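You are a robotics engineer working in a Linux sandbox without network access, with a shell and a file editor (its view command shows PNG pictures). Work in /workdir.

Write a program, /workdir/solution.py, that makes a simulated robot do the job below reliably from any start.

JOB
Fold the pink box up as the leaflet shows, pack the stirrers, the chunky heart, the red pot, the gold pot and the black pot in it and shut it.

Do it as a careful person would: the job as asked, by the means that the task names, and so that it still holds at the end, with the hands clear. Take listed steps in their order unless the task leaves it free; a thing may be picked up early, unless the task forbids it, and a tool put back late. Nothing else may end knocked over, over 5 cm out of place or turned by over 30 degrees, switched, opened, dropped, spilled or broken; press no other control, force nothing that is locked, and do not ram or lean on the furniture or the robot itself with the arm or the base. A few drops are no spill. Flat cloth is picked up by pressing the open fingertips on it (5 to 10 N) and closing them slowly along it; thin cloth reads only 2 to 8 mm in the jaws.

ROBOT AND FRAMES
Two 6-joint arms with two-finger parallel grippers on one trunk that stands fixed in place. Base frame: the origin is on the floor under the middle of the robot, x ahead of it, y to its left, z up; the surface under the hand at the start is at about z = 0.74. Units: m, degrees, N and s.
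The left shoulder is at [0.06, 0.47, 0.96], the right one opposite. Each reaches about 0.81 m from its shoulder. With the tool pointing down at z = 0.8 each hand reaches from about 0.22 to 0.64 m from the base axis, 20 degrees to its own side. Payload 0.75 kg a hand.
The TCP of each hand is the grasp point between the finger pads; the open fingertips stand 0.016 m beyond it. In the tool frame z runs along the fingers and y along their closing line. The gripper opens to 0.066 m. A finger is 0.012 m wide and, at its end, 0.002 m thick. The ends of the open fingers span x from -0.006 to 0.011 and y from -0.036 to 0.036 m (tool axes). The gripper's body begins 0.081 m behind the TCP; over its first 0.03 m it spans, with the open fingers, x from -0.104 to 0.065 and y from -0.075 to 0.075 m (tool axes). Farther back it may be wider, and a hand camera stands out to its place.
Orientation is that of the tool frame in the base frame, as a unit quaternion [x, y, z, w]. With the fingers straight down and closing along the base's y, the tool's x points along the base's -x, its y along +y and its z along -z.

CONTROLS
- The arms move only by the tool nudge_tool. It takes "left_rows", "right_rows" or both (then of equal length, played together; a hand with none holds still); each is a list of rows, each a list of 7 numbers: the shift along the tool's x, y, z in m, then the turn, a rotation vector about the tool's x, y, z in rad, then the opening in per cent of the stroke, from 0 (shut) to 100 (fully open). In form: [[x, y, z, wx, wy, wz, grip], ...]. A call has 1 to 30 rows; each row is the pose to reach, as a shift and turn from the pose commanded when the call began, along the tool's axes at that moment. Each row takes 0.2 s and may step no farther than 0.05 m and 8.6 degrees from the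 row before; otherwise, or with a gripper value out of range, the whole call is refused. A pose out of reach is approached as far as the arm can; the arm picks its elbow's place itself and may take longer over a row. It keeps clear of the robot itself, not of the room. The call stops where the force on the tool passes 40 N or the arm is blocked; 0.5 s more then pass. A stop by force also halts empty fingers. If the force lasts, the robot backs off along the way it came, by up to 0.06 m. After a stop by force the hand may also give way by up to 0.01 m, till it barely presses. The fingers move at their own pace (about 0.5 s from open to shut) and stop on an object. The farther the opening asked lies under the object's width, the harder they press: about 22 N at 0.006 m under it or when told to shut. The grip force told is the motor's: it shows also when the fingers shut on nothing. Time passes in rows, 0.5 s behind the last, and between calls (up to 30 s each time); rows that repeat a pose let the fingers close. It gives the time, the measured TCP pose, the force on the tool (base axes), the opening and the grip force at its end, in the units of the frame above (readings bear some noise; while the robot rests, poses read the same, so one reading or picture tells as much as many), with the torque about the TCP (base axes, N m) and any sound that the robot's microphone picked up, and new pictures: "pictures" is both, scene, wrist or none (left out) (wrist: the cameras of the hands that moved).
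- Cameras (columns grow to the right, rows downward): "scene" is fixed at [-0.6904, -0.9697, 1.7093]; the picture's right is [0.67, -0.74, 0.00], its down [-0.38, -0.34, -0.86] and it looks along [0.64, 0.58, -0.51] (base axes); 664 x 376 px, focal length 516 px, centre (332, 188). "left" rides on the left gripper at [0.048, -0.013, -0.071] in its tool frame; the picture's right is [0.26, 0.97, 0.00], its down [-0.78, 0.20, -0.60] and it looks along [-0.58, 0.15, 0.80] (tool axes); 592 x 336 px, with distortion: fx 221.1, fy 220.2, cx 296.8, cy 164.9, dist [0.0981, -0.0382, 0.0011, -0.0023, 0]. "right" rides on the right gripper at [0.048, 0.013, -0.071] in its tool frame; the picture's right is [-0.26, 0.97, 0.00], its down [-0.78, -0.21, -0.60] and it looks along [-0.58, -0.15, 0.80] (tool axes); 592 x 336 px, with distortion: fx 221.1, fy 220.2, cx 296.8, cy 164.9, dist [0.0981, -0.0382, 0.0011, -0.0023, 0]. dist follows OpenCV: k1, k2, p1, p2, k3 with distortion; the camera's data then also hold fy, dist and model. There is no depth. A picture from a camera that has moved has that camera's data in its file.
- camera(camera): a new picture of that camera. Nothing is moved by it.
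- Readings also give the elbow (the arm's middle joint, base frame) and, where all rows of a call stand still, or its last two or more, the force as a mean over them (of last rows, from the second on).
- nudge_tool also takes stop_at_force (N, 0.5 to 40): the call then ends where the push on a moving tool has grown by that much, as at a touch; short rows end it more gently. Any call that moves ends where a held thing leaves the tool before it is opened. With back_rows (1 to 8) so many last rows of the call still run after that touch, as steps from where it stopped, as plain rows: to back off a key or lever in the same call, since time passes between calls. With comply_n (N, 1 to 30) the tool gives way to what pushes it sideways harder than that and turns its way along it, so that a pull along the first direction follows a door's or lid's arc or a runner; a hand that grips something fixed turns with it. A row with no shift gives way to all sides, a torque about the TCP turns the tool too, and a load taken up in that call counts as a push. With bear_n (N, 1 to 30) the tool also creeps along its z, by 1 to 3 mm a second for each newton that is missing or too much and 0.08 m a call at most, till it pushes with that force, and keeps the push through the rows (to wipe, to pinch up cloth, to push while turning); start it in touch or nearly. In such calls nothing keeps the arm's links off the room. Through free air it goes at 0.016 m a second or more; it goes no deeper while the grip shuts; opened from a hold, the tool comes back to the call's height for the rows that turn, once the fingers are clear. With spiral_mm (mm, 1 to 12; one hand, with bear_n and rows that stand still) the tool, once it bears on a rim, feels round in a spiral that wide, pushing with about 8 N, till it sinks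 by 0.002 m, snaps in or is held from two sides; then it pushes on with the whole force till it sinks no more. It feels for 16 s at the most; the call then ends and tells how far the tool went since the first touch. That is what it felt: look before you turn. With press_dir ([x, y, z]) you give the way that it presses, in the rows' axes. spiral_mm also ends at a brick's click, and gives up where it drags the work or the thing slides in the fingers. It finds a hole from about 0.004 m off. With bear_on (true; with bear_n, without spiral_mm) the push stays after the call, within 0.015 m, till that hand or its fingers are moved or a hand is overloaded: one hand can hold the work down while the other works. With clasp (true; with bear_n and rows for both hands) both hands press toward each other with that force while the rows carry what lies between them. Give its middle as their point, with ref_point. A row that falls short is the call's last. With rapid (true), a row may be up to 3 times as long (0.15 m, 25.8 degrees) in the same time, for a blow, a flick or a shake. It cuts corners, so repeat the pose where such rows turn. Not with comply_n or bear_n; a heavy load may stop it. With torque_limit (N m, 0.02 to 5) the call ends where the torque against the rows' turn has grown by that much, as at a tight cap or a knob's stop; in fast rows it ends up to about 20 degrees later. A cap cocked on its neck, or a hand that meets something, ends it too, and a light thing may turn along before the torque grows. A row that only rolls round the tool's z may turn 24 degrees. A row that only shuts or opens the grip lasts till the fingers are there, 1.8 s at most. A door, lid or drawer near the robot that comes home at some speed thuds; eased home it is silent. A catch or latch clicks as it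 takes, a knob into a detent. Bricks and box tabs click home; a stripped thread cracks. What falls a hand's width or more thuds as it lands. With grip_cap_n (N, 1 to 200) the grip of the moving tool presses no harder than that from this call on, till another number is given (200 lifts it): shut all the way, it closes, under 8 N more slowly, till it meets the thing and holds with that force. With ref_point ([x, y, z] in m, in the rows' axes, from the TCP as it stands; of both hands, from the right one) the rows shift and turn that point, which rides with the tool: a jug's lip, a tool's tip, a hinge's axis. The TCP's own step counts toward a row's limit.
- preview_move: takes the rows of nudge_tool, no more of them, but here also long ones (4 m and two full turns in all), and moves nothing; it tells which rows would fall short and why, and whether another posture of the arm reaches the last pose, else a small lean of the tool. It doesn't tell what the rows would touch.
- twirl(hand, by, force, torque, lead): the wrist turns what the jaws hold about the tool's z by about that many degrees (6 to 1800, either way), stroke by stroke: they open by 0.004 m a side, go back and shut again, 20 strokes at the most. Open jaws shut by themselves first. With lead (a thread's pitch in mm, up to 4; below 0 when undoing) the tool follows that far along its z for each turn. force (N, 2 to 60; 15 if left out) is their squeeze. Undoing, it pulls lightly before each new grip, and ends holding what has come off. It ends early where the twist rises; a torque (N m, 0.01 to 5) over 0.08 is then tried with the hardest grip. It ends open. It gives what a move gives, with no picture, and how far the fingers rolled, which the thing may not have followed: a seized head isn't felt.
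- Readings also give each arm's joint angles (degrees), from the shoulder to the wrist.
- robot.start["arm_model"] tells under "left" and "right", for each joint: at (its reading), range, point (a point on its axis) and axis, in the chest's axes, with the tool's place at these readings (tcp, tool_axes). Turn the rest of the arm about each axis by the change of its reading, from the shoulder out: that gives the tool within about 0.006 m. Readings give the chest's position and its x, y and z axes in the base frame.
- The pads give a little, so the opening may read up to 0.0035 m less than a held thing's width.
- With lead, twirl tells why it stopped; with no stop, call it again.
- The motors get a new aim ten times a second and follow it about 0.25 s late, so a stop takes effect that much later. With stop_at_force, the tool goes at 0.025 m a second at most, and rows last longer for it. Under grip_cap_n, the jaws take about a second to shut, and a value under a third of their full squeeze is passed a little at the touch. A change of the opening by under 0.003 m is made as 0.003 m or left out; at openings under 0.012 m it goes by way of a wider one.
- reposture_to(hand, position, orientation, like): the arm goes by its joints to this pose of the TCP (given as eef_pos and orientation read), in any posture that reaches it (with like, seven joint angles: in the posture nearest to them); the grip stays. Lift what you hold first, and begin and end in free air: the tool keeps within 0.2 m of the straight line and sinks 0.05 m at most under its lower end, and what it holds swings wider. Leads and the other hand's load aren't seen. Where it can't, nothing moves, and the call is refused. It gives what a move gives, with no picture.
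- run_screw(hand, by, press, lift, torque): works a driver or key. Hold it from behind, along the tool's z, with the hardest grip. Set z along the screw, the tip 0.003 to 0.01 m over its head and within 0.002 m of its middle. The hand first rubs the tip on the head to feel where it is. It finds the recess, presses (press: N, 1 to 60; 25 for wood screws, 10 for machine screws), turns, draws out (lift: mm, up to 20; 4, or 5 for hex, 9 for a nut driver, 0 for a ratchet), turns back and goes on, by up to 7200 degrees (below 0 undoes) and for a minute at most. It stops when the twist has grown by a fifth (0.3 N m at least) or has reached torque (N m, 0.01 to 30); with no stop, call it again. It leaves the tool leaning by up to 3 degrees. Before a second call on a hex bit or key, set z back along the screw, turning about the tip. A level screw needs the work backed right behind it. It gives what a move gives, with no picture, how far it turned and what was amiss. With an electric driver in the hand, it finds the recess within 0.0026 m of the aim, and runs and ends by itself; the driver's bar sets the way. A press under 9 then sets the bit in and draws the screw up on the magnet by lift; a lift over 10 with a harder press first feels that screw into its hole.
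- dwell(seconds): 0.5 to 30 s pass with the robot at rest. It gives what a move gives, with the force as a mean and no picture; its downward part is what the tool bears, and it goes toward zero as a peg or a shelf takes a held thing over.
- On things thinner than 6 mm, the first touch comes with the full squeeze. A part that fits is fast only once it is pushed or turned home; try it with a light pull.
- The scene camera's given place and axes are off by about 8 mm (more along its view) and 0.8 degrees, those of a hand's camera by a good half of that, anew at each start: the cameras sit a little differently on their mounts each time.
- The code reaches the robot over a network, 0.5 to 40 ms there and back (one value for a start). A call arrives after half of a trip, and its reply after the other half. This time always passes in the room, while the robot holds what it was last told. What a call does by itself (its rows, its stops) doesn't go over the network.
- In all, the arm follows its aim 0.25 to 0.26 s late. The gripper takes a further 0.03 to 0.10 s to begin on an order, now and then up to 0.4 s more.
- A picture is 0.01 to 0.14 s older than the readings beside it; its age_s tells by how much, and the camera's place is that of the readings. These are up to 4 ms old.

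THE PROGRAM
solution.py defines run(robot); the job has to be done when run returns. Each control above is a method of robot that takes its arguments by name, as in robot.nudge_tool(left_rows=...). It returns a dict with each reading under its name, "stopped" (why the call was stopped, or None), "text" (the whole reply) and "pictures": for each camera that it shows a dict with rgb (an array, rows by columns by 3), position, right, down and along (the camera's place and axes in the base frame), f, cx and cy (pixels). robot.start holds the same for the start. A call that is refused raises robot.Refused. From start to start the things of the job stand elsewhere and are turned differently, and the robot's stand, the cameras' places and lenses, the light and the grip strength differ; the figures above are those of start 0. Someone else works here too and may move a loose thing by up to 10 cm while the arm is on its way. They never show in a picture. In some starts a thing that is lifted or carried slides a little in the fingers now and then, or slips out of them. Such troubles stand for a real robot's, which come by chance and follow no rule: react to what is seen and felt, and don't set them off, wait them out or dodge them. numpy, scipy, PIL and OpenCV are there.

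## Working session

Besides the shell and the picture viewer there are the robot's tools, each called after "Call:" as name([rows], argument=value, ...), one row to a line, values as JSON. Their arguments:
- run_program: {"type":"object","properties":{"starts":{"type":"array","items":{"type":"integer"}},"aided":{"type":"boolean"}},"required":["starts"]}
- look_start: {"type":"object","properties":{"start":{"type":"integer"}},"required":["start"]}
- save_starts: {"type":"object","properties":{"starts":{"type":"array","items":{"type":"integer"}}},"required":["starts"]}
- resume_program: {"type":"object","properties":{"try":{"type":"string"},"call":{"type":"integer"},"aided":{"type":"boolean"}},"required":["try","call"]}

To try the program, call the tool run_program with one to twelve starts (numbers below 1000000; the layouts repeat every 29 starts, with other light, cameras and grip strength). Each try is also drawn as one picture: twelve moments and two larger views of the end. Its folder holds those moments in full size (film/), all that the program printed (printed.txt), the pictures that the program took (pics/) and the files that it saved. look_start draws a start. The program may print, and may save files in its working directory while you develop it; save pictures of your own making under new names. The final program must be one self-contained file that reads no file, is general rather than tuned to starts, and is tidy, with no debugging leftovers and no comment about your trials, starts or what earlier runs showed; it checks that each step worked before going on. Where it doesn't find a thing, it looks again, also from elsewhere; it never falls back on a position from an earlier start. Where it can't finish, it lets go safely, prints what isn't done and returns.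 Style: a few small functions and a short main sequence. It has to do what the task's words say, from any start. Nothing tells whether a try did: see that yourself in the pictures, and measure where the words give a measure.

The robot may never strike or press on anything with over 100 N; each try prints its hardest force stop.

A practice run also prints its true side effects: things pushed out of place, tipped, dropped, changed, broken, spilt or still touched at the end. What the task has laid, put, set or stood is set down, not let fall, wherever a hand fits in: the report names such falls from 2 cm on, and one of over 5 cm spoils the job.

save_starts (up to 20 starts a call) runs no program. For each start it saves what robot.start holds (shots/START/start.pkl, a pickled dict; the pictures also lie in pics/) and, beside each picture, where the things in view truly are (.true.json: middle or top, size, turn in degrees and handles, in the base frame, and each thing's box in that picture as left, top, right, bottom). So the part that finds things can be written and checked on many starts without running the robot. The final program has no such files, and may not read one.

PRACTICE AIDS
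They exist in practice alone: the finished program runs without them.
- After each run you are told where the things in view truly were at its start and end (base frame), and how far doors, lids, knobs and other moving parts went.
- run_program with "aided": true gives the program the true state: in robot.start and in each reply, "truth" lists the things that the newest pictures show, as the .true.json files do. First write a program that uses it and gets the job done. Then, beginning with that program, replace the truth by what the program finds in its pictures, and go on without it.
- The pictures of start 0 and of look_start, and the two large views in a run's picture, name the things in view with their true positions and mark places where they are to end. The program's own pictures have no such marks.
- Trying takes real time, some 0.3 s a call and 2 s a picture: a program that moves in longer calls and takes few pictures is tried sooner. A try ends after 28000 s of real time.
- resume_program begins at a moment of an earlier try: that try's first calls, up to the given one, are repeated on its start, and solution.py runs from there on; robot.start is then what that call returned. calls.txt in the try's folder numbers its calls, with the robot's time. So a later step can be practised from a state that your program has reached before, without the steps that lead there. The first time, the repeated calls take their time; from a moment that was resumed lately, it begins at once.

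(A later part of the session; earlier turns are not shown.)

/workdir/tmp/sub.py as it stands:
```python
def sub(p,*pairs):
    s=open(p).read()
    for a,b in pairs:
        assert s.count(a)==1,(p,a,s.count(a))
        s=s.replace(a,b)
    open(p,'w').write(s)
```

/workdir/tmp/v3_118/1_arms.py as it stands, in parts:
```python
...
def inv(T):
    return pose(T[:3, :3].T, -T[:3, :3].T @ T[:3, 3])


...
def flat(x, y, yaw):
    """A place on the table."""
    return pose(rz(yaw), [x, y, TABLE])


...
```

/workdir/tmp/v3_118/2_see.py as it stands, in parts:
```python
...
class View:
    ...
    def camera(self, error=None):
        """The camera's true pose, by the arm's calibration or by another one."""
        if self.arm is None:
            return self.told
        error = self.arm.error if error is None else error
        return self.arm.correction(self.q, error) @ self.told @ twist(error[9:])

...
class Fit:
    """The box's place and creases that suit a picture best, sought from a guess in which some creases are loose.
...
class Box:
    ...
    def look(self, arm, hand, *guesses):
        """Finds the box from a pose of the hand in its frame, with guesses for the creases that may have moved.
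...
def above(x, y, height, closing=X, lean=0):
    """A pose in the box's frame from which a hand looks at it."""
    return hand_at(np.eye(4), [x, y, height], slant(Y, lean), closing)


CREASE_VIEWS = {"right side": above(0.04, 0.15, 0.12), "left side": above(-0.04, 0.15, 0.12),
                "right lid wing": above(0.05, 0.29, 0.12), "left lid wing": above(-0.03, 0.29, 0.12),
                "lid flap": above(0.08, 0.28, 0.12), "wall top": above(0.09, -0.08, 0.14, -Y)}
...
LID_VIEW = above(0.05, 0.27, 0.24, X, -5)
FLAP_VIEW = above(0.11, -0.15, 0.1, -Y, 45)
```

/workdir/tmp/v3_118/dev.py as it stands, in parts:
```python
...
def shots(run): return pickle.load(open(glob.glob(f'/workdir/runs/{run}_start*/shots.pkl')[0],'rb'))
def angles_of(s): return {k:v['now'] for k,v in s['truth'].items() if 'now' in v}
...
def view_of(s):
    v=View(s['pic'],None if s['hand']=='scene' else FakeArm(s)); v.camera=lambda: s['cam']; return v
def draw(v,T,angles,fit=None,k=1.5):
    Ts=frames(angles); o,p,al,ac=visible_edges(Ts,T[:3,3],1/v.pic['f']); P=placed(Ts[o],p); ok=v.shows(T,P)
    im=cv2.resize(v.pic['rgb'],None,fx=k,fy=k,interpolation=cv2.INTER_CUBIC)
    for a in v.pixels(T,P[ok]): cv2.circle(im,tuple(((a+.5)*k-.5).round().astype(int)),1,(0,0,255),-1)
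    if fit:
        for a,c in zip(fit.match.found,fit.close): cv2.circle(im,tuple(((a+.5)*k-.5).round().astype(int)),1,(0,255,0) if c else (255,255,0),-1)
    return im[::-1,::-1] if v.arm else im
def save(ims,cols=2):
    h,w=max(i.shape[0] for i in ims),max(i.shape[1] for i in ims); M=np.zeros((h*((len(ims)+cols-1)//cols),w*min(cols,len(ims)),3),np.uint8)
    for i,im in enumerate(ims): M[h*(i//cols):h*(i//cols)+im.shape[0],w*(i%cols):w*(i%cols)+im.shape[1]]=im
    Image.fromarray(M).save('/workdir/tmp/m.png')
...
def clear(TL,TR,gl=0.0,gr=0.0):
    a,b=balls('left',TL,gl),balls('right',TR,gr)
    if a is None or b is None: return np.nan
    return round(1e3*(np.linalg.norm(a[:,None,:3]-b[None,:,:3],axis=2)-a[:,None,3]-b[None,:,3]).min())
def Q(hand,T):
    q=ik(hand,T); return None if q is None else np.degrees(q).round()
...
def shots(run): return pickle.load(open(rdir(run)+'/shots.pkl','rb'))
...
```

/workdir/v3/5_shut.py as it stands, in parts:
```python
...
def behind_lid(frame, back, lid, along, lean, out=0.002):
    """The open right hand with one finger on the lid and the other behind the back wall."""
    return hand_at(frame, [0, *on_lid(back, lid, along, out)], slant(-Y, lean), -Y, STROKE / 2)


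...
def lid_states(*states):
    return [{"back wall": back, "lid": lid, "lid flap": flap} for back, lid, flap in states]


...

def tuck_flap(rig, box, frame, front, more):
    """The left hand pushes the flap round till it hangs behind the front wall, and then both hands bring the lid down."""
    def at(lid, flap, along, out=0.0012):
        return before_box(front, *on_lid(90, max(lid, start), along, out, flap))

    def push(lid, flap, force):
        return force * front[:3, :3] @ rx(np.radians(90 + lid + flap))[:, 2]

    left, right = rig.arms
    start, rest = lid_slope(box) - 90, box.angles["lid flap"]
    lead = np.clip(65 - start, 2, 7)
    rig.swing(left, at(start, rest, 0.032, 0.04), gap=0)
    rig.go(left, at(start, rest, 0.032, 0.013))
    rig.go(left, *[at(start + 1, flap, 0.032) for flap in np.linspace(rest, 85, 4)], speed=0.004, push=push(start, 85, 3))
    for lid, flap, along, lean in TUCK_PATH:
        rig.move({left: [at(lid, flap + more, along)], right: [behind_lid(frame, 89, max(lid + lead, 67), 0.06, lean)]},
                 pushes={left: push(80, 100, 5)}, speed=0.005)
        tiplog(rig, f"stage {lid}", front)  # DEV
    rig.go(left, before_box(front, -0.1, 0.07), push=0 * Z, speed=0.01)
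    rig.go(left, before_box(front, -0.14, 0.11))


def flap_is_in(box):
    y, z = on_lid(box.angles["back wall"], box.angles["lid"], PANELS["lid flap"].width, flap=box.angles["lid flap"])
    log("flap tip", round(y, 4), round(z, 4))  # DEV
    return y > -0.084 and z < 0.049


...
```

```bash
cd /workdir && sed -n '/^class Fit/,/^class Box/p' v3/2_see.py | head -230
```

```text
class Fit:
    """The box's place and creases that suit a picture best, sought from a guess in which some creases are loose.

    `frame` is the place as the arm that looked has to take it, with the errors of its calibration, and `share` the
    part of the expected edges that was found."""

    def __init__(self, view, place, angles, loose=(), reaches=(14, 8, 4, 2.5), slack=1.0):
        names = [name for name in PANELS if name in loose or angles.get(name)]
        spread = np.r_[0.01, 0.01, 0.06, CAMERA_SPREAD * slack, [15 if name in loose else 2 for name in names]]
        camera, x = view.camera(), np.zeros(len(spread))

        def state(x):
            creases = {name: angles.get(name, 0) + change for name, change in zip(names, x[9:])}
            return inv(slid(place, x)) @ camera @ twist(x[3:9]), {**angles, **creases}

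        def residuals(x):
            T, creases = state(x)
            return np.r_[self.match.misfit(T, creases), np.repeat([min(creases[name] + 1, 0) for name in names], 8)]

        for reach in reaches:
            self.match = Match(view, *state(x), reach)
            x = solve(residuals, spread, reach / 5, x, 2)
        T, self.angles = state(x)
        self.match.keep(np.abs(self.match.misfit(T, self.angles)) < 1.0)
        self.place, self.frame = slid(place, x), camera @ inv(T)
        found, expected = len(self.match.owner), self.match.expected
        self.share, self.score = found / (expected + 20), 2 * found - expected - 2 * np.sum((x / spread)**2)


def search(view, near, angles, span):
    """How well, and where within `span` of a guess, the box covers the most pink and the least of other colours."""
    is_pink = view.pink > 0.12 * (view.value + 20)
    evidence = view.free * np.where(is_pink, 1, -1.0 * (view.value > 70))
    evidence = cv2.resize(evidence, None, fx=0.25, fy=0.25, interpolation=cv2.INTER_AREA)
    outlines = [apply(T, panel.outline) for T, panel in zip(frames(angles), PANELS.values())]
    corners, cuts = np.vstack(outlines), np.cumsum([len(outline) for outline in outlines[:-1]])

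    def covered(pixels):
        mask = np.zeros(evidence.shape, np.uint8)
        for outline in np.split(pixels.clip(-2000, 2000).astype(np.int32), cuts):
            cv2.fillPoly(mask, [outline], 1, shift=2)
        return np.vdot(evidence, mask)

    for step, turn, count in ((0.02, 0.1, int(span / 0.02)), (0.005, 0.025, 4)):
        shifts, options = step * np.mgrid[-count:count + 1, -count:count + 1, 0:1].reshape(3, -1).T, []
        for yaw in turn * np.arange(-8, 9):
            T = slid(near, [0, 0, yaw])
            scores = [covered(pixels) for pixels in view.pixels(view.camera(), apply(T, corners) + shifts[:, None])]
            options.append((max(scores), shifted(T, shifts[np.argmax(scores)])))
        score, near = best(options)
    return score / (np.sum(evidence > 0.5) + 1), near


def best(options):
    """The option with the highest score, which is its first entry."""
    return max(options, key=lambda option: option[0])


# --------------------------------------------------------------------------------- calibrating the arms on the blank

FINGER_LINES = np.array([[(-0.8, 32.9, 16), (8.9, 32.9, 15.9)], [(-14.6, 36.5, -24), (-0.8, 32.9, 16)],
                         [(8.9, 35.1, 16), (17.2, 51.5, -24)]]) / 1000
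FINGER_POINTS, FINGER_ALONG = along_lines([*FINGER_LINES, *(FINGER_LINES * [1, -1, 1])], 0.0018)
ARM_SPREAD = np.r_[np.radians([1, 1, 1, 3, 3, 3, 1, 0.7, 0.5, 0.4, 0.4, 0.4]), [0.004] * 3]
# the hand, a spot on the blank, the hand's yaw, pitch and roll, and the camera's distance
SIGHTS = [("right", (0, 0), 0, -8, 0, 0.32), ("right", (0, 0.2), -25, -12, 0, 0.25),
          ("right", (0.02, 0.14), 90, 10, 0, 0.25), ("right", (0.02, -0.02), 120, 15, 15, 0.22),
          ("right", (0, -0.08), 70, 0, -15, 0.2), ("left", (0, -0.1), -75, 0, 0, 0.3),
          ("left", (0, -0.1), -20, 0, -15, 0.25), ("left", (0, -0.13), -80, 0, 0, 0.18),
          ("left", (0, 0), -80, 30, 0, 0.27), ("left", (0.02, -0.12), -135, 5, 15, 0.24),
          ("right", (0.06, 0.1), 40, 25, 0, 0.2)]


class Fingers:
    """The edges of the dark, open fingers in a hand's picture, which tell how its camera sits."""

    def __init__(self, view):
        self.view, self.offset = view, np.zeros(6)
        outward = FINGER_POINTS - np.array([0.004, 0.039, -0.014]) * np.where(FINGER_POINTS[:, 1:2] > 0, 1, [1, -1, 1])
        for reach in (26, 16, 8, 4, 3):
            T = view.arm.mount @ twist(self.offset)
            xy, normal, steps = cross_lines(view, T, FINGER_POINTS, FINGER_ALONG, outward, reach)
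            value = sample(view.value, xy)
            rise = ndimage.gaussian_filter1d(value, 2, axis=1, order=1)
            found, exists = peaks(rise, rise * (rise > 4) * (np.roll(value, 7, 1) < 75) * (np.abs(steps) <= reach), xy)
            self.pts, self.found, self.normal = FINGER_POINTS[exists], found[exists], normal[exists]
            self.offset = solve(self.misfit, ARM_SPREAD[9:], reach / 10, self.offset)
        self.count = np.sum(np.abs(self.misfit(self.offset)) < 0.5)

    def misfit(self, offset):
        return ((self.view.pixels(self.view.arm.mount @ twist(offset), self.pts) - self.found) * self.normal).sum(1)


def adjust(rig, place, matches, fingers):
    """Fits both arms' errors and the blank's place to all matches; gives the place and the worst picture's misfit."""
    def misfits(x):
        errors = {rig.left: x[:15], rig.right: x[15:30]}
        return ([match.misfit(inv(slid(place, x[30:])) @ match.view.camera(errors[match.view.arm]), {}) for match in matches]
                + [2 * seen.misfit(errors[arm][9:]) for arm, seen in fingers.items()])

    x = np.r_[rig.left.error, rig.right.error, np.zeros(3)]
    for scale in (5, 0.7):
        x = solve(lambda x: np.concatenate(misfits(x)), np.r_[ARM_SPREAD, ARM_SPREAD, 0.1, 0.1, 0.3], scale, x)
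    for arm, error in zip(rig.arms, (x[:15], x[15:30])):
        arm.error, arm.aim = error, fk(arm.hand, true_joints(arm.aim_q, error))
    return slid(place, x[30:]), max(np.median(np.abs(misfit)) for misfit in misfits(x)[:len(matches)])


def viewpoint(arm, target, yaw, pitch, roll, distance):
    """The pose from which a hand's camera sees a point just before its fingertips."""
    R = down(yaw, pitch, roll)
    return arm.within_reach(pose(R, target - R @ (unit([-0.36, 0, 0.93]) * distance + arm.mount[:3, 3])))


def balance_colours(view):
    """Sets the camera's gains so that the card, if it fills much of the picture, has its usual pink."""
    card = (view.pink > 0.07 * (view.value + 20)) & (view.value > 90) & (view.burnt < 0.5)
    if card.mean() > 0.08:
        colour = np.median(view.pic["rgb"][card], axis=0)
        view.arm.balance = PINK * colour[1] / colour
    return View(view.pic, view.arm)


def sight_blank(rig, place, fingers):
    """Looks at the blank from many sides; gives its place if all pictures agree."""
    matches, worst = [], np.inf
    for hand, spot, *how in SIGHTS:
        arm, other = rig.arms if hand == "left" else rig.arms[::-1]
        T = viewpoint(arm, apply(place, [*spot, 0]), *how)
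        if not arm.reaches(T):
            continue
        rig.park(other)
        rig.swing(arm, T, gap=STROKE)
        view = balance_colours(rig.look(arm))
        fingers[arm] = max(fingers[arm], Fingers(view), key=lambda seen: seen.count)
        fit = Fit(view, place, {}, slack=3)
        if fit.share < 0.6:
            fit = Fit(view, search(view, place, {}, 0.1)[1], {}, reaches=(24, 14, 8, 4, 2.5), slack=5)
        if fit.share > 0.6:
            matches.append(fit.match)
            place, worst = adjust(rig, place, matches, fingers)
        log("sight", hand, fingers[arm].count, round(fit.share, 2), round(worst, 2))  # DEV
    enough = all(sum(match.view.arm is arm for match in matches) >= 3 for arm in rig.arms)
    return place if enough and worst < 2 else None


def calibrate(rig):
    """Finds the blank in the room in front of the robot and, with it, the errors of both arms; gives its place."""
    pictures = rig.robot.start["pictures"]
    fingers = {arm: Fingers(View(pictures[arm.hand], arm)) for arm in rig.arms}
    for arm in rig.arms:
        arm.error[9:] = fingers[arm].offset
    views = [View(pictures["scene"]), View(pictures["right"], rig.right)]
    for _ in range(3):
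        _, guess = best([search(view, flat(0.38, -0.08, np.pi), {}, 0.24) for view in views])
        place = sight_blank(rig, guess, fingers)
        if place is not None:
            return place
        for arm in rig.arms:
            arm.error[:9] = 0
            rig.park(arm)
        views = [View(rig.call("camera", camera="scene")["pictures"]["scene"]), rig.look(rig.right)]
    raise Trouble("the blank is not found")


# ------------------------------------------------------------------------------------------ keeping track of the box

def best_fit(view, states, guesses):
    """The best fit that begins at one of the states (place, angles), with one of the guesses for its creases."""
    fits = [Fit(view, place, {**angles, **guess}, guess) for place, angles in states for guess in guesses or [{}]]
    return max(fits, key=lambda fit: fit.score)


class Box:
```

```bash
cd /workdir && cat > tmp/flapfit.py <<'EOF'
exec(open('/workdir/v3/dev.py').read())
S=shots('124s206'); s=S[3]; prev=S[2]; v=view_of(s)
print({k:round(a) for k,a in prev['angles'].items()}); print({k:round(a) for k,a in angles_of(s).items()})
ims=[]
for g in lid_states((88, 83, 92), (90, 74, 89), (87, 79, 95), (88, 82, 60), (88, 88, 88),(90,80,53),(89,80,55)):
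    f=Fit(v,prev['place'],{**prev['angles'],**g},g)
    print(g, round(f.share,2), round(f.score), [round(f.angles[k]) for k in g])
    if g['lid flap'] in (92,53): ims.append(draw(v,inv(f.frame)@v.camera(),f.angles,f,k=1.6))
save(ims,1)
EOF
python3 tmp/flapfit.py
```

```text
{'right side': 90, 'tipped': 0, 'left side': 89, 'left back ear': 83, 'left front ear': 87, 'right front ear': 87, 'right back ear': 84, 'wall top': 92, 'front wall': 89, 'inner wall': 87, 'back wall': 90, 'lid flap': 52, 'left lid wing': 97, 'right lid wing': 94, 'lid': 61}
{'right side': 89, 'right front ear': 90, 'right back ear': 90, 'front wall': 89, 'back wall': 90, 'wall top': 89, 'inner wall': 90, 'right lid wing': 93, 'left side': 89, 'left back ear': 90, 'lid': 80, 'left lid wing': 96, 'lid flap': 53, 'left front ear': 90}
{'back wall': 88, 'lid': 83, 'lid flap': 92} 0.63 93 [92, 79, 90]Traceback (most recent call last):
  File "/workdir/tmp/flapfit.py", line 8, in <module>
    if g['lid flap'] in (92,53): ims.append(draw(v,inv(f.frame)@v.camera(),f.angles,f,k=1.6))
                                            ~~~~^^^^^^^^^^^^^^^^^^^^^^^^^^^^^^^^^^^^^^^^^^^^
  File "<string>", line 21, in draw
AttributeError: 'Fit' object has no attribute 'close'
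```

View /workdir/tmp/m.png

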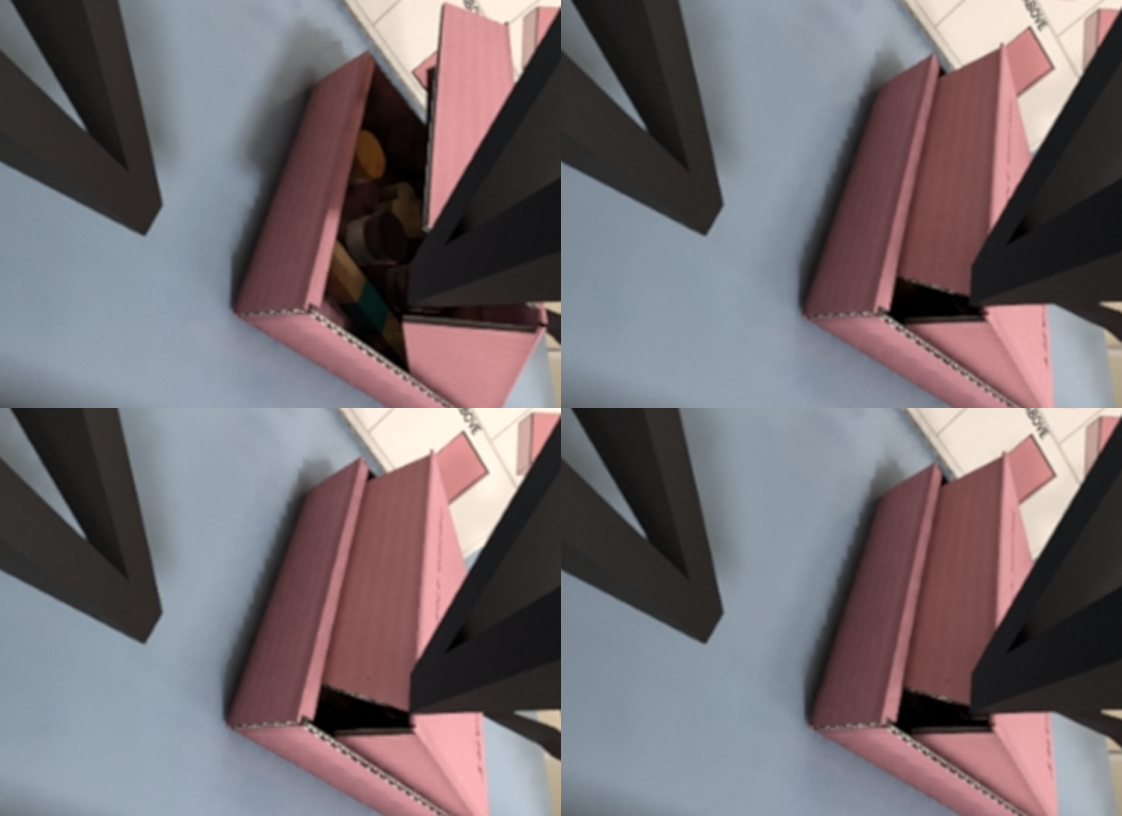

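```bash
cd /workdir && sed -i 's/f.angles,f,k=1.6/f.angles,None,k=1.6/' tmp/flapfit.py && python3 tmp/flapfit.py
```

```text
{'right side': 90, 'tipped': 0, 'left side': 89, 'left back ear': 83, 'left front ear': 87, 'right front ear': 87, 'right back ear': 84, 'wall top': 92, 'front wall': 89, 'inner wall': 87, 'back wall': 90, 'lid flap': 52, 'left lid wing': 97, 'right lid wing': 94, 'lid': 61}
{'right side': 89, 'right front ear': 90, 'right back ear': 90, 'front wall': 89, 'back wall': 90, 'wall top': 89, 'inner wall': 90, 'right lid wing': 93, 'left side': 89, 'left back ear': 90, 'lid': 80, 'left lid wing': 96, 'lid flap': 53, 'left front ear': 90}
{'back wall': 88, 'lid': 83, 'lid flap': 92} 0.63 93 [92, 79, 90]
{'back wall': 90, 'lid': 74, 'lid flap': 89} 0.63 89 [91, 79, 53]
{'back wall': 87, 'lid': 79, 'lid flap': 95} 0.65 100 [92, 79, 93]
{'back wall': 88, 'lid': 82, 'lid flap': 60} 0.64 106 [90, 80, 52]
{'back wall': 88, 'lid': 88, 'lid flap': 88} 0.61 83 [92, 79, 77]
{'back wall': 90, 'lid': 80, 'lid flap': 53} 0.64 102 [90, 80, 52]
{'back wall': 89, 'lid': 80, 'lid flap': 55} 0.64 104 [90, 80, 52]
```

View /workdir/tmp/m.png

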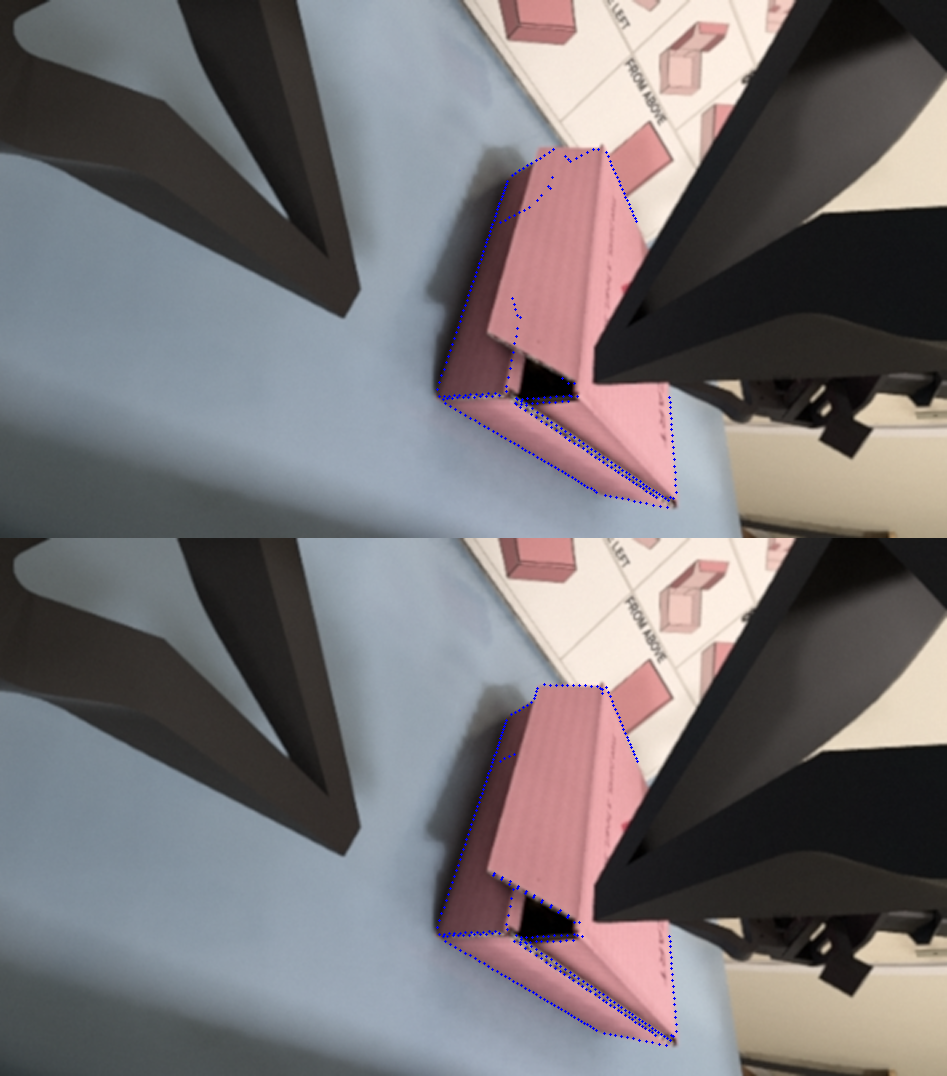

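```bash
cd /workdir && sed -n '/^class View/,/^def along_lines\|^class Match/p' v3/2_see.py | head -120; sed -n '/^class Match/,/^class Fit/p' v3/2_see.py; sed -n '/^def visible_edges/,/^$/p' v3/2_see.py
```

```text
class View:
    """A picture with its pinkness, its brightness and the part of it that no finger hides.

    Where the red is overexposed and the other colours suit the card, the card's red is put in its place."""

    def __init__(self, pic, arm=None):
        self.pic, self.arm, self.told = pic, arm, camera_pose(pic)
        self.rgb = (pic["rgb"] * (arm.balance if arm else 1)).astype(np.float32)
        r, g, b = np.moveaxis(self.rgb, 2, 0)
        raw = pic["rgb"].astype(np.float32)
        self.burnt, self.white = np.clip((raw[..., 0] - 240) / 12, 0, 1), np.clip((raw[..., 1] - 244) / 8, 0, 1)
        r = r + self.burnt * (1 - self.white) * np.maximum(float(PINK[0]) * g - 4 * np.maximum(g - b, 0) - r, 0)
        self.pink, self.value = np.minimum(r - g, 1.5 * (r + b - 2 * g)), np.maximum(r, np.maximum(g, b))
        free = np.ones(r.shape, np.uint8)
        if arm is not None:
            self.q = arm.q
            for side in (1, -1):
                corners = (FINGER + Y * arm.gap / 2) * [1, side, 1]
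                edges = np.vstack([np.linspace(a, b, 6) for a in corners for b in corners])
                hull = cv2.convexHull(self.pixels(arm.mount @ twist(arm.error[9:]), edges).astype(np.int32))
                cv2.fillConvexPoly(free, hull, 0)
        self.free = cv2.erode(free, np.ones((7, 7), np.uint8), borderValue=0).astype(np.float32)

    def camera(self, error=None):
        """The camera's true pose, by the arm's calibration or by another one."""
        if self.arm is None:
            return self.told
        error = self.arm.error if error is None else error
        return self.arm.correction(self.q, error) @ self.told @ twist(error[9:])

    def pixels(self, T, pts):
        return project(self.pic, apply(inv(T), pts))

    def shows(self, T, pts):
        local = apply(inv(T), pts)
        ahead = (local[..., 2] > 0.03) & (np.hypot(local[..., 0], local[..., 1]) < 1.5 * local[..., 2])
        return ahead & (sample(self.free, project(self.pic, local)) > 0.5)


def cross_lines(view, T, pts, along, across, reach):
    """Lines of pixels across projected edges, their directions and the offsets of their samples."""
    uv = view.pixels(T, pts)
    tangent = view.pixels(T, pts + along * 1e-3) - uv
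    normal = tangent[:, ::-1] * [-1, 1] / (np.linalg.norm(tangent, axis=1, keepdims=True) + 1e-9)
    normal *= np.sign(((view.pixels(T, pts + across * 1e-3) - uv) * normal).sum(1))[:, None]
    steps = np.arange(-reach - 4, reach + 4.01, 0.5)
    return uv[:, None] + steps[:, None] * normal[:, None], normal, steps


def peaks(strength, weight, xy):
    """The peak on each line that weighs most, to a fraction of a pixel, and whether there is one."""
    score = weight * ((strength >= np.roll(strength, 1, 1)) & (strength > np.roll(strength, -1, 1)))
    i, k = score.argmax(1).clip(1, strength.shape[1] - 2), np.arange(len(xy))
    a, b, c = strength[k, i - 1], strength[k, i], strength[k, i + 1]
    shift = np.clip(0.5 * (a - c) / np.minimum(a - 2 * b + c, -1e-6), -1, 1)
    return xy[k, i] + shift[:, None] * (xy[k, i + 1] - xy[k, i]), score[k, i] > 0


class Match:
class Match:
    """The box's edges as they are found within `reach` pixels of where a camera at T in its frame expects them."""

    def __init__(self, view, T, angles, reach):
        Ts = frames(angles)
        owner, in_blank, along, across = visible_edges(Ts, T[:3, 3], 1 / view.pic["f"])
        pts = placed(Ts[owner], in_blank)
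        distinct = np.unique(np.c_[view.pixels(T, pts) // 3, in_blank[:, 2]], axis=0, return_index=True)[1]
        hidden = IN_DOUBLE_WALL[owner] & (angles.get("inner wall", 0) > 75)
        used = np.intersect1d(distinct, np.flatnonzero(view.shows(T, pts) & ~hidden))
        used = used if len(used) else [0]
        xy, self.normal, steps = cross_lines(view, T, pts[used], along[used], across[used], reach)
        pink, value = sample(view.pink, xy), sample(view.value, xy)
        fall, within = -ndimage.gaussian_filter1d(pink, 1.6, axis=1, order=1), np.roll(pink, 4, 1)
        allowed = (within > 0.15 * (np.roll(value, 4, 1) + 20)) & (fall > 0.045 * within)
        allowed &= (sample(view.free, xy) > 0.5) & (np.abs(steps) <= reach)
        weight = allowed * np.minimum(fall / np.maximum(within, 1), 0.12) / (1 + (steps / reach)**2)
        self.found, exists = peaks(fall, weight, xy)
        self.view, self.owner, self.pts = view, owner[used], in_blank[used]
        self.expected = np.sum((value.max(1) >= 70) | (pink.max(1) >= 12))
        self.keep(exists)

    def keep(self, chosen):
        self.owner, self.pts = self.owner[chosen], self.pts[chosen]
        self.found, self.normal = self.found[chosen], self.normal[chosen]

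    def misfit(self, T, angles):
        return ((self.view.pixels(T, placed(frames(angles)[self.owner], self.pts)) - self.found) * self.normal).sum(1)


class Fit:
def visible_edges(Ts, eye, pixel):
    """The edge points at which the eye sees pink beside a cut face or the background; `pixel` is a pixel's angle.
```

```bash
cd /workdir && python3 - <<'EOF'
exec(open('/workdir/tmp/sub.py').read())
sub('v3/2_see.py',('''FLAP_VIEW = above(0.11, -0.15, 0.1, -Y, 45)
''','''FLAP_VIEW = above(0.11, -0.15, 0.1, -Y, 45)
TUCK_VIEW = above(0.12, -0.09, 0.12, -Y, 8)
'''))
sub('v3/5_shut.py',('''            tuck_flap(rig, box, frame, front, more)
            box.look(rig.left, FLAP_VIEW, *low)
''','''            tuck_flap(rig, box, frame, front, more)
        box.look(rig.left, TUCK_VIEW, *low)
'''))
EOF
cat > tmp/t.py <<'EOF'
exec(open('/workdir/v3/dev.py').read())
P=flat(0.375,-0.07,np.pi)
for lid,lean in ((67,33),(86,26)):
    R=behind_lid(P,89,lid,0.06,lean)
    for V in (FLAP_VIEW,TUCK_VIEW,CREASE_VIEWS['wall top']): print(lid,clear(P@V,R,0.066,0.066),Q('left',P@V))
EOF
python3 tmp/t.py; EXP=xweak ./b3.sh - 119s206 shut_lid
```

```text
67 185 [ 49.  15. 128.  90.  28. -32.]
67 128 [65. 28. 87.  4. 58. 63.]
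67 99 [64. 36. 69. -0. 76. 64.]
86 177 [ 49.  15. 128.  90.  28. -32.]
86 123 [65. 28. 87.  4. 58. 63.]
86 92 [64. 36. 69. -0. 76. 64.]== SNAP shut_lid 722
```

Call:
resume_program(try="119_start206", call=722, aided=true)

```text
start 206: the program ran to its end; ended at 1513 s after 56 calls; force stops 0; side effects: none; picture: runs/125_start206/film.png
truly, at the start (base frame, m): pink box middle [0.4, -0.047, 0.741], turned 162.0 degrees; stirrers middle [0.488, 0.292, 0.748], turned -86.0 degrees; pink box inside top [0.4, -0.048, 0.743], turned 162.0 degrees; chunky heart middle [0.306, 0.36, 0.749], turned -64.0 degrees; red pot middle [0.431, 0.301, 0.755], turned -57.0 degrees; gold pot middle [0.351, 0.206, 0.755], turned 49.0 degrees; black pot middle [0.558, 0.278, 0.755], turned 60.0 degrees; pink box right side middle [0.284, -0.01, 0.741], turned to 0.0 degrees (shut 90.0, open 0.0); pink box right front ear middle [0.318, 0.097, 0.741], turned to -0.0 degrees (shut 90.0, open 0.0); pink box right back ear middle [0.25, -0.116, 0.741], turned to 0.0 degrees (shut 90.0, open 0.0); pink box front wall middle [0.434, 0.06, 0.741], turned to -0.0 degrees (shut 90.0, open 0.0); pink box back wall middle [0.366, -0.154, 0.741], turned to -0.0 degrees (shut 90.0, open 0.0); pink box wall top middle [0.443, 0.088, 0.741], turned to -0.0 degrees (shut 90.0, open 0.0); pink box inner wall middle [0.451, 0.115, 0.741], turned to -0.0 degrees (shut 90.0, open 0.0); pink box right lid wing middle [0.226, -0.225, 0.741], turned to 0.0 degrees (shut 90.0, open 0.0); pink box left side middle [0.517, -0.084, 0.741], turned to 0.0 degrees (shut 90.0, open 0.0)
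truly, at the end (base frame, m): pink box middle [0.371, -0.062, 0.741], turned -180.0 degrees; pink box back wall middle [0.372, -0.15, 0.767], turned to 87.7 degrees (shut 90.0, open 0.0); pink box lid middle [0.371, -0.069, 0.789], turned to 94.6 degrees (shut 90.0, open 0.0); pink box wall top middle [0.371, 0.021, 0.793], turned to 88.6 degrees (shut 90.0, open 0.0); pink box right lid wing middle [0.28, -0.067, 0.769], turned to 92.9 degrees (shut 90.0, open 0.0); pink box right side middle [0.275, -0.063, 0.767], turned to 89.7 degrees (shut 90.0, open 0.0); pink box front wall middle [0.371, 0.025, 0.767], turned to 89.4 degrees (shut 90.0, open 0.0); pink box inner wall middle [0.371, 0.017, 0.768], turned to 90.6 degrees (shut 90.0, open 0.0); pink box left side middle [0.468, -0.062, 0.767], turned to 89.7 degrees (shut 90.0, open 0.0)
truly, parts that move: pink box right side turns from 90 (shut) to 0 (open) degrees: 0 at the start, 0 to 89.7 on the way, 89.7 at the end; pink box right front ear turns from 90 (shut) to 0 (open) degrees: -0 at the start, -0 to 89.6 on the way, 89.6 at the end; pink box right back ear turns from 90 (shut) to 0 (open) degrees: 0 at the start, 0 to 90.1 on the way, 89.5 at the end; pink box front wall turns from 90 (shut) to 0 (open) degrees: -0 at the start, -0 to 89.5 on the way, 89.4 at the end; pink box back wall turns from 90 (shut) to 0 (open) degrees: -0 at the start, -0 to 90.5 on the way, 87.7 at the end; pink box wall top turns from 90 (shut) to 0 (open) degrees: -0 at the start, -0 to 91.5 on the way, 88.6 at the end; pink box inner wall turns from 90 (shut) to 0 (open) degrees: -0 at the start, -0 to 90.6 on the way, 90.6 at the end; pink box right lid wing turns from 90 (shut) to 0 (open) degrees: 0 at the start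, 0 to 93.4 on the way, 92.9 at the end
ended
```

```bash
cd /workdir; d=$(ls -d runs/* | tail -1); echo $d; grep -v '^\[[0-9]*\]  *[A-Z]*=\|^\[[0-9]*\] *$' $d/log.txt | cut -c1-220
```

```text
runs/125_start206
== SNAP shut_lid 724
[726] #0r 0.82 [375 -69 180] [ 3 -5  0] BW:35/34 L:-1/-1
[728] #1l 0.84 [375 -67 180] [ 3 -3  0] 
[739] #2l 0.75 [376 -63 180] [ 4 -1  0] LBE:83/90 BW:91/90 LF:53/52 L:60/61
flap tip -0.0973 0.1116
      stage 62 finger [-0.0005 -0.0783  0.1031] BW 88.7 L 64.7 LF 76.0 edge [-0.0579  0.1254] tip [-0.0863  0.0923]
      stage 66 finger [-0.0013 -0.0752  0.0946] BW 85.0 L 71.5 LF 79.5 edge [-0.0583  0.1172] tip [-0.0827  0.0811]
      stage 70 finger [-0.0002 -0.0758  0.0829] BW 85.6 L 74.8 LF 82.4 edge [-0.0629  0.107 ] tip [-0.0829  0.0682]
      stage 75 finger [-0.0009 -0.0775  0.0709] BW 86.2 L 79.0 LF 81.3 edge [-0.0675  0.094 ] tip [-0.0849  0.054 ]
      stage 81 finger [-0.0056 -0.0828  0.0599] BW 90.1 L 74.7 LF 86.3 edge [-0.0707  0.0952] tip [-0.0848  0.0539]
[751] #3l 0.81 [374 -65 180] [ 2 -1  0] LBE:83/90 BW:91/90 LF:54/53 L:79/80
flap tip -0.1059 0.0487
[754] #4l 0.75 [376 -64 180] [ 5 -1  0] LBE:83/89 BW:88/87 LF:55/53 L:67/69
flap tip -0.0979 0.0974
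      stage 62 finger [-0.0029 -0.0694  0.0903] BW 84.9 L 71.0 LF 90.4 edge [-0.0576  0.1188] tip [-0.0751  0.0789]
      stage 66 finger [-0.0044 -0.0646  0.0927] BW 85.1 L 72.4 LF 91.5 edge [-0.0595  0.1146] tip [-0.0752  0.0739]
      stage 70 finger [-0.0035 -0.0657  0.0809] BW 85.7 L 75.4 LF 94.3 edge [-0.0637  0.1051] tip [-0.0747  0.0629]
      stage 75 finger [-0.0027 -0.0664  0.0697] BW 86.2 L 79.2 LF 97.0 edge [-0.0676  0.0934] tip [-0.0734  0.0502]
      stage 81 finger [-0.0017 -0.0701  0.0604] BW 87.5 L 82.5 LF 92.9 edge [-0.0716  0.0807] tip [-0.077   0.0375]
[766] #5l 0.77 [373 -64 180] [2 0 0] LBE:83/89 BW:86/87 LF:95/92 L:85/83
flap tip -0.0733 0.0341
[770]    lid pressed [ 0.0007 -0.0653  0.0489] L=94 LF=85 
[776] #6l 0.79 [375 -64 180] [ 4 -2  0] LBE:83/90 BW:87/88 LF:92/85 L:93/95
== SNAP end 778
real 65 cpu 9
```

```bash
cd /workdir && cat > tmp/flapfit.py <<'EOF'
exec(open('/workdir/v3/dev.py').read())
S=shots('125s206'); ims=[]
for i in (3,5):
    s=S[i]; prev=S[i-1]; v=view_of(s); fs=[]
    for g in lid_states((88, 83, 92), (90, 74, 89), (87, 79, 95), (88, 82, 60), (88, 88, 88)):
        f=Fit(v,prev['place'],{**prev['angles'],**g},g); fs.append(f)
        print(i,list(g.values()), round(f.share,2), round(f.score), [round(f.angles[k]) for k in g])
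    f=max(fs,key=lambda f:f.score)
    ims.append(draw(v,inv(f.frame)@v.camera(),f.angles,None,k=1.5))
save(ims,1)
EOF
python3 tmp/flapfit.py
```

```text
3 [88, 83, 92] 0.51 21 [91, 80, 93]
3 [90, 74, 89] 0.68 101 [91, 80, 54]
3 [87, 79, 95] 0.51 24 [92, 79, 97]
3 [88, 82, 60] 0.68 113 [91, 80, 54]
3 [88, 88, 88] 0.5 15 [91, 80, 92]
5 [88, 83, 92] 0.62 84 [87, 84, 94]
5 [90, 74, 89] 0.64 97 [87, 84, 92]
5 [87, 79, 95] 0.61 83 [87, 84, 95]
5 [88, 82, 60] 0.67 109 [87, 84, 78]
5 [88, 88, 88] 0.62 86 [87, 84, 94]
```

View /workdir/tmp/m.png

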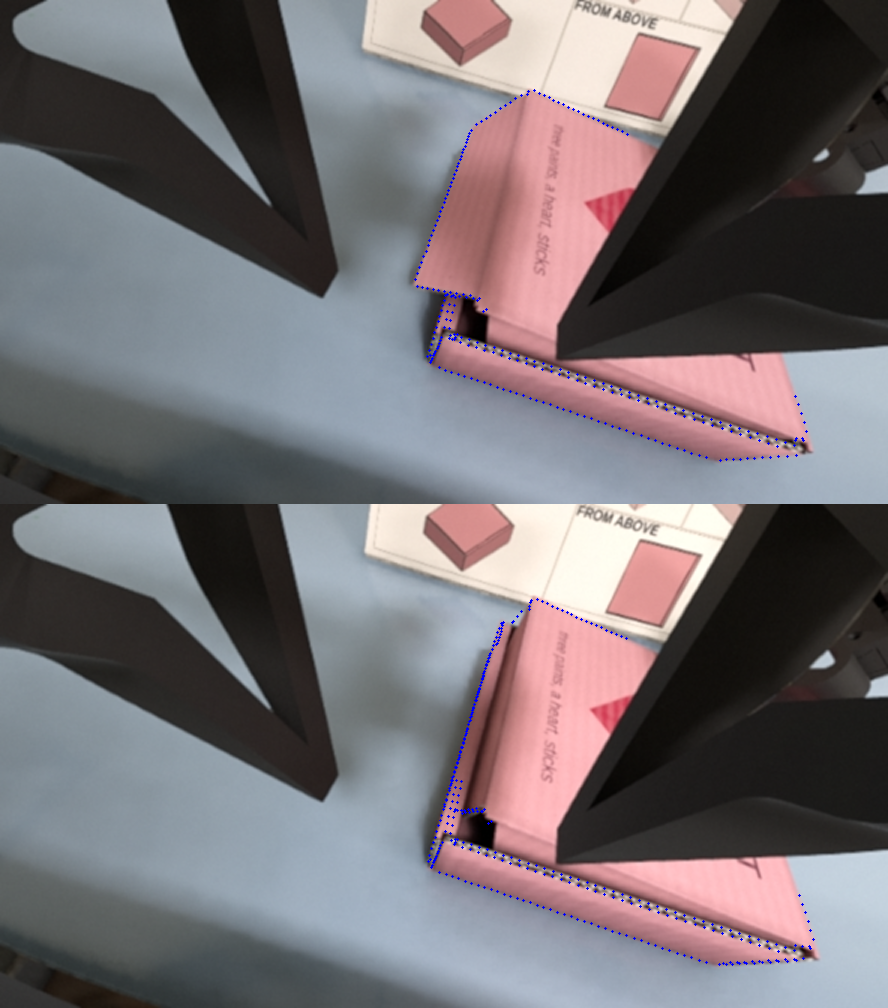

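```bash
cd /workdir && python3 - <<'EOF'
exec(open('/workdir/tmp/sub.py').read())
sub('v3/5_shut.py',('return y > -0.084 and z < 0.049','return y > -0.093 and z < 0.047'))
EOF
./b3.sh -
```

```text
(no output)
```

Call:
run_program(starts=[208,209,210,211,212,213,214,215,216,217,218,219], aided=true)

```text
start 208: the program ran to its end; ended at 1540 s after 800 calls; force stops 0; side effects: none; picture: runs/126_start208/film.png
truly, at the start (base frame, m): pink box middle [0.396, -0.075, 0.741], turned 148.0 degrees; stirrers middle [0.395, 0.352, 0.748], turned -92.0 degrees; pink box inside top [0.395, -0.077, 0.743], turned 148.0 degrees; chunky heart middle [0.443, 0.194, 0.749], turned -50.0 degrees; red pot middle [0.322, 0.194, 0.755], turned 56.0 degrees; black pot middle [0.545, 0.132, 0.755], turned -78.0 degrees; pink box right side middle [0.292, -0.011, 0.741], turned to 0.0 degrees (shut 90.0, open 0.0); pink box right back ear middle [0.234, -0.107, 0.741], turned to 0.0 degrees (shut 90.0, open 0.0); pink box right front ear middle [0.351, 0.084, 0.741], turned to -0.0 degrees (shut 90.0, open 0.0); pink box back wall middle [0.338, -0.171, 0.741], turned to -0.0 degrees (shut 90.0, open 0.0); pink box front wall middle [0.455, 0.021, 0.741], turned to -0.0 degrees (shut 90.0, open 0.0); pink box wall top middle [0.47, 0.045, 0.741], turned to -0.0 degrees (shut 90.0, open 0.0); pink box inner wall middle [0.485, 0.069, 0.741], turned to -0.0 degrees (shut 90.0, open 0.0); pink box right lid wing middle [0.185, -0.207, 0.741], turned to 0.0 degrees (shut 90.0, open 0.0); pink box left side middle [0.5, -0.139, 0.741], turned to 0.0 degrees (shut 90.0, open 0.0); pink box lid middle [0.282, -0.262, 0.741], turned to 0.0 degrees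 (shut 90.0, open 0.0)
truly, at the end (base frame, m): pink box middle [0.38, -0.064, 0.741], turned -180.0 degrees; pink box back wall middle [0.381, -0.152, 0.767], turned to 87.7 degrees (shut 90.0, open 0.0); pink box lid middle [0.38, -0.071, 0.789], turned to 94.6 degrees (shut 90.0, open 0.0); pink box wall top middle [0.38, 0.02, 0.793], turned to 88.8 degrees (shut 90.0, open 0.0); pink box right lid wing middle [0.289, -0.069, 0.769], turned to 92.1 degrees (shut 90.0, open 0.0); pink box right side middle [0.284, -0.065, 0.767], turned to 89.7 degrees (shut 90.0, open 0.0); pink box front wall middle [0.38, 0.023, 0.767], turned to 89.4 degrees (shut 90.0, open 0.0); pink box inner wall middle [0.38, 0.016, 0.768], turned to 90.4 degrees (shut 90.0, open 0.0); pink box left side middle [0.477, -0.063, 0.767], turned to 89.7 degrees (shut 90.0, open 0.0)
truly, parts that move: pink box right side turns from 90 (shut) to 0 (open) degrees: 0 at the start, 0 to 131.5 on the way, 89.7 at the end; pink box right back ear turns from 90 (shut) to 0 (open) degrees: 0 at the start, -0.6 to 148.4 on the way, 89.5 at the end; pink box right front ear turns from 90 (shut) to 0 (open) degrees: -0 at the start, -0.6 to 147.7 on the way, 89.6 at the end; pink box back wall turns from 90 (shut) to 0 (open) degrees: -0 at the start, -0.3 to 90.5 on the way, 87.7 at the end; pink box front wall turns from 90 (shut) to 0 (open) degrees: -0 at the start, -1.1 to 91 on the way, 89.4 at the end; pink box wall top turns from 90 (shut) to 0 (open) degrees: -0 at the start, -0.4 to 92.7 on the way, 88.8 at the end; pink box inner wall turns from 90 (shut) to 0 (open) degrees: -0 at the start, -0.9 to 109.8 on the way, 90.4 at the end; pink box right lid wing turns from 90 (shut) to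 0 (open) degrees: 0 at the start, 0 to 155.9 on the way, 92.1 at the end
ended

start 209: the program ran to its end; ended at 1464 s after 737 calls; force stops 0; side effects: none; picture: runs/126_start209/film.png
truly, at the start (base frame, m): pink box middle [0.418, -0.027, 0.741], turned 179.0 degrees; stirrers middle [0.563, 0.289, 0.748], turned -175.0 degrees; pink box inside top [0.418, -0.029, 0.743], turned 179.0 degrees; chunky heart middle [0.38, 0.311, 0.749], turned -162.0 degrees; red pot middle [0.3, 0.184, 0.755], turned 52.0 degrees; gold pot middle [0.284, 0.333, 0.755], turned -79.0 degrees; black pot middle [0.385, 0.194, 0.755], turned 39.0 degrees; pink box inner wall middle [0.422, 0.142, 0.741], turned to -0.0 degrees (shut 90.0, open 0.0); pink box wall top middle [0.421, 0.114, 0.741], turned to -0.0 degrees (shut 90.0, open 0.0); pink box right side middle [0.296, -0.025, 0.741], turned to 0.0 degrees (shut 90.0, open 0.0); pink box right front ear middle [0.299, 0.088, 0.741], turned to -0.0 degrees (shut 90.0, open 0.0); pink box front wall middle [0.421, 0.085, 0.741], turned to -0.0 degrees (shut 90.0, open 0.0); pink box right back ear middle [0.294, -0.136, 0.741], turned to 0.0 degrees (shut 90.0, open 0.0); pink box back wall middle [0.416, -0.139, 0.741], turned to -0.0 degrees (shut 90.0, open 0.0); pink box left front ear middle [0.543, 0.083, 0.741], turned to -0.0 degrees (shut 90.0, open 0.0); pink box right lid wing middle [0.302, -0.247, 0.741], turned to 0.0 degrees (shut 90.0, open 0.0)
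truly, at the end (base frame, m): pink box back wall middle [0.37, -0.155, 0.767], turned to 87.7 degrees (shut 90.0, open 0.0); pink box lid middle [0.37, -0.075, 0.789], turned to 94.6 degrees (shut 90.0, open 0.0); pink box wall top middle [0.371, 0.016, 0.793], turned to 89.2 degrees (shut 90.0, open 0.0); pink box right lid wing middle [0.279, -0.071, 0.769], turned to 90.4 degrees (shut 90.0, open 0.0); pink box right side middle [0.274, -0.067, 0.767], turned to 89.7 degrees (shut 90.0, open 0.0); pink box front wall middle [0.371, 0.019, 0.767], turned to 89.4 degrees (shut 90.0, open 0.0); pink box inner wall middle [0.371, 0.012, 0.768], turned to 90.0 degrees (shut 90.0, open 0.0); pink box left side middle [0.467, -0.068, 0.767], turned to 89.7 degrees (shut 90.0, open 0.0)
truly, parts that move: pink box inner wall turns from 90 (shut) to 0 (open) degrees: -0 at the start, -1.2 to 109.4 on the way, 90 at the end; pink box wall top turns from 90 (shut) to 0 (open) degrees: -0 at the start, -0.4 to 92.8 on the way, 89.2 at the end; pink box right side turns from 90 (shut) to 0 (open) degrees: 0 at the start, 0 to 127 on the way, 89.7 at the end; pink box right front ear turns from 90 (shut) to 0 (open) degrees: -0 at the start, -0.3 to 148.2 on the way, 89.6 at the end; pink box front wall turns from 90 (shut) to 0 (open) degrees: -0 at the start, -1.8 to 90.9 on the way, 89.4 at the end; pink box right back ear turns from 90 (shut) to 0 (open) degrees: 0 at the start, 0 to 148.1 on the way, 89.5 at the end; pink box back wall turns from 90 (shut) to 0 (open) degrees: -0 at the start, -0.1 to 90.5 on the way, 87.7 at the end; pink box left front ear turns from 90 (shut) to 0 (open) degrees: -0 at the start, -16.6 to 144.9 on the way, 89.6 at the end
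ended

start 210: the program ran to its end; ended at 1480 s after 768 calls; force stops 1, the hardest at 40 N; side effects: none; picture: runs/126_start210/film.png
truly, at the start (base frame, m): pink box middle [0.414, -0.136, 0.741], turned 170.0 degrees; stirrers middle [0.528, 0.24, 0.748], turned -75.0 degrees; pink box inside top [0.414, -0.138, 0.743], turned 170.0 degrees; chunky heart middle [0.631, 0.252, 0.749], turned 89.0 degrees; red pot middle [0.349, 0.149, 0.755], turned 163.0 degrees; gold pot middle [0.499, 0.35, 0.755], turned 85.0 degrees; black pot middle [0.485, 0.124, 0.755], turned 43.0 degrees; pink box right front ear middle [0.312, -0.005, 0.741], turned to -0.0 degrees (shut 90.0, open 0.0); pink box right side middle [0.293, -0.116, 0.741], turned to 0.0 degrees (shut 90.0, open 0.0); pink box front wall middle [0.433, -0.026, 0.741], turned to -0.0 degrees (shut 90.0, open 0.0); pink box wall top middle [0.438, 0.003, 0.741], turned to -0.0 degrees (shut 90.0, open 0.0); pink box inner wall middle [0.442, 0.031, 0.741], turned to -0.0 degrees (shut 90.0, open 0.0); pink box right back ear middle [0.275, -0.226, 0.741], turned to 0.0 degrees (shut 90.0, open 0.0); pink box back wall middle [0.395, -0.247, 0.741], turned to -0.0 degrees (shut 90.0, open 0.0); pink box left front ear middle [0.553, -0.046, 0.741], turned to -0.0 degrees (shut 90.0, open 0.0); pink box left side middle [0.534, -0.157, 0.741], turned to 0.0 degrees (shut 90.0, open 0.0)
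truly, at the end (base frame, m): pink box middle [0.378, -0.069, 0.741], turned -180.0 degrees; pink box back wall middle [0.378, -0.156, 0.767], turned to 87.8 degrees (shut 90.0, open 0.0); pink box lid middle [0.378, -0.076, 0.789], turned to 94.5 degrees (shut 90.0, open 0.0); pink box wall top middle [0.377, 0.015, 0.793], turned to 89.0 degrees (shut 90.0, open 0.0); pink box right lid wing middle [0.285, -0.074, 0.769], turned to 88.0 degrees (shut 90.0, open 0.0); pink box right side middle [0.281, -0.069, 0.767], turned to 89.6 degrees (shut 90.0, open 0.0); pink box front wall middle [0.377, 0.018, 0.767], turned to 89.4 degrees (shut 90.0, open 0.0); pink box inner wall middle [0.377, 0.011, 0.768], turned to 90.2 degrees (shut 90.0, open 0.0); pink box left side middle [0.474, -0.068, 0.767], turned to 89.7 degrees (shut 90.0, open 0.0)
truly, parts that move: pink box right front ear turns from 90 (shut) to 0 (open) degrees: -0 at the start, -0.3 to 147.6 on the way, 89.6 at the end; pink box right side turns from 90 (shut) to 0 (open) degrees: 0 at the start, 0 to 129.1 on the way, 89.6 at the end; pink box front wall turns from 90 (shut) to 0 (open) degrees: -0 at the start, -2.3 to 90.8 on the way, 89.4 at the end; pink box wall top turns from 90 (shut) to 0 (open) degrees: -0 at the start, -0.4 to 92.3 on the way, 89 at the end; pink box inner wall turns from 90 (shut) to 0 (open) degrees: -0 at the start, -1.1 to 110.4 on the way, 90.2 at the end; pink box right back ear turns from 90 (shut) to 0 (open) degrees: 0 at the start, 0 to 146.2 on the way, 89.5 at the end; pink box back wall turns from 90 (shut) to 0 (open) degrees: -0 at the start, -1 to 90.5 on the way, 87.8 at the end; pink box left front ear turns from 90 (shut) to 0 (open) degrees: -0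 at the start, -14.2 to 143.5 on the way, 89.6 at the end
ended

start 211: the program ran to its end; ended at 1500 s after 758 calls; force stops 0; side effects: none; picture: runs/126_start211/film.png
truly, at the start (base frame, m): pink box middle [0.33, -0.06, 0.741], turned 152.0 degrees; stirrers middle [0.371, 0.363, 0.748], turned -174.0 degrees; pink box inside top [0.33, -0.062, 0.743], turned 152.0 degrees; chunky heart middle [0.565, 0.283, 0.749], turned 124.0 degrees; red pot middle [0.477, 0.354, 0.755], turned -44.0 degrees; gold pot middle [0.345, 0.183, 0.755], turned -3.0 degrees; black pot middle [0.472, 0.25, 0.755], turned 11.0 degrees; pink box right side middle [0.222, -0.003, 0.741], turned to 0.0 degrees (shut 90.0, open 0.0); pink box front wall middle [0.383, 0.039, 0.741], turned to -0.0 degrees (shut 90.0, open 0.0); pink box right front ear middle [0.275, 0.096, 0.741], turned to -0.0 degrees (shut 90.0, open 0.0); pink box wall top middle [0.396, 0.065, 0.741], turned to -0.0 degrees (shut 90.0, open 0.0); pink box back wall middle [0.278, -0.159, 0.741], turned to -0.0 degrees (shut 90.0, open 0.0); pink box inner wall middle [0.41, 0.09, 0.741], turned to -0.0 degrees (shut 90.0, open 0.0); pink box left side middle [0.438, -0.117, 0.741], turned to 0.0 degrees (shut 90.0, open 0.0); pink box left front ear middle [0.491, -0.018, 0.741], turned to -0.0 degrees (shut 90.0, open 0.0); pink box left back ear middle [0.386, -0.216, 0.741], turned to 0.0 degrees (shut 90.0, open 0.0)
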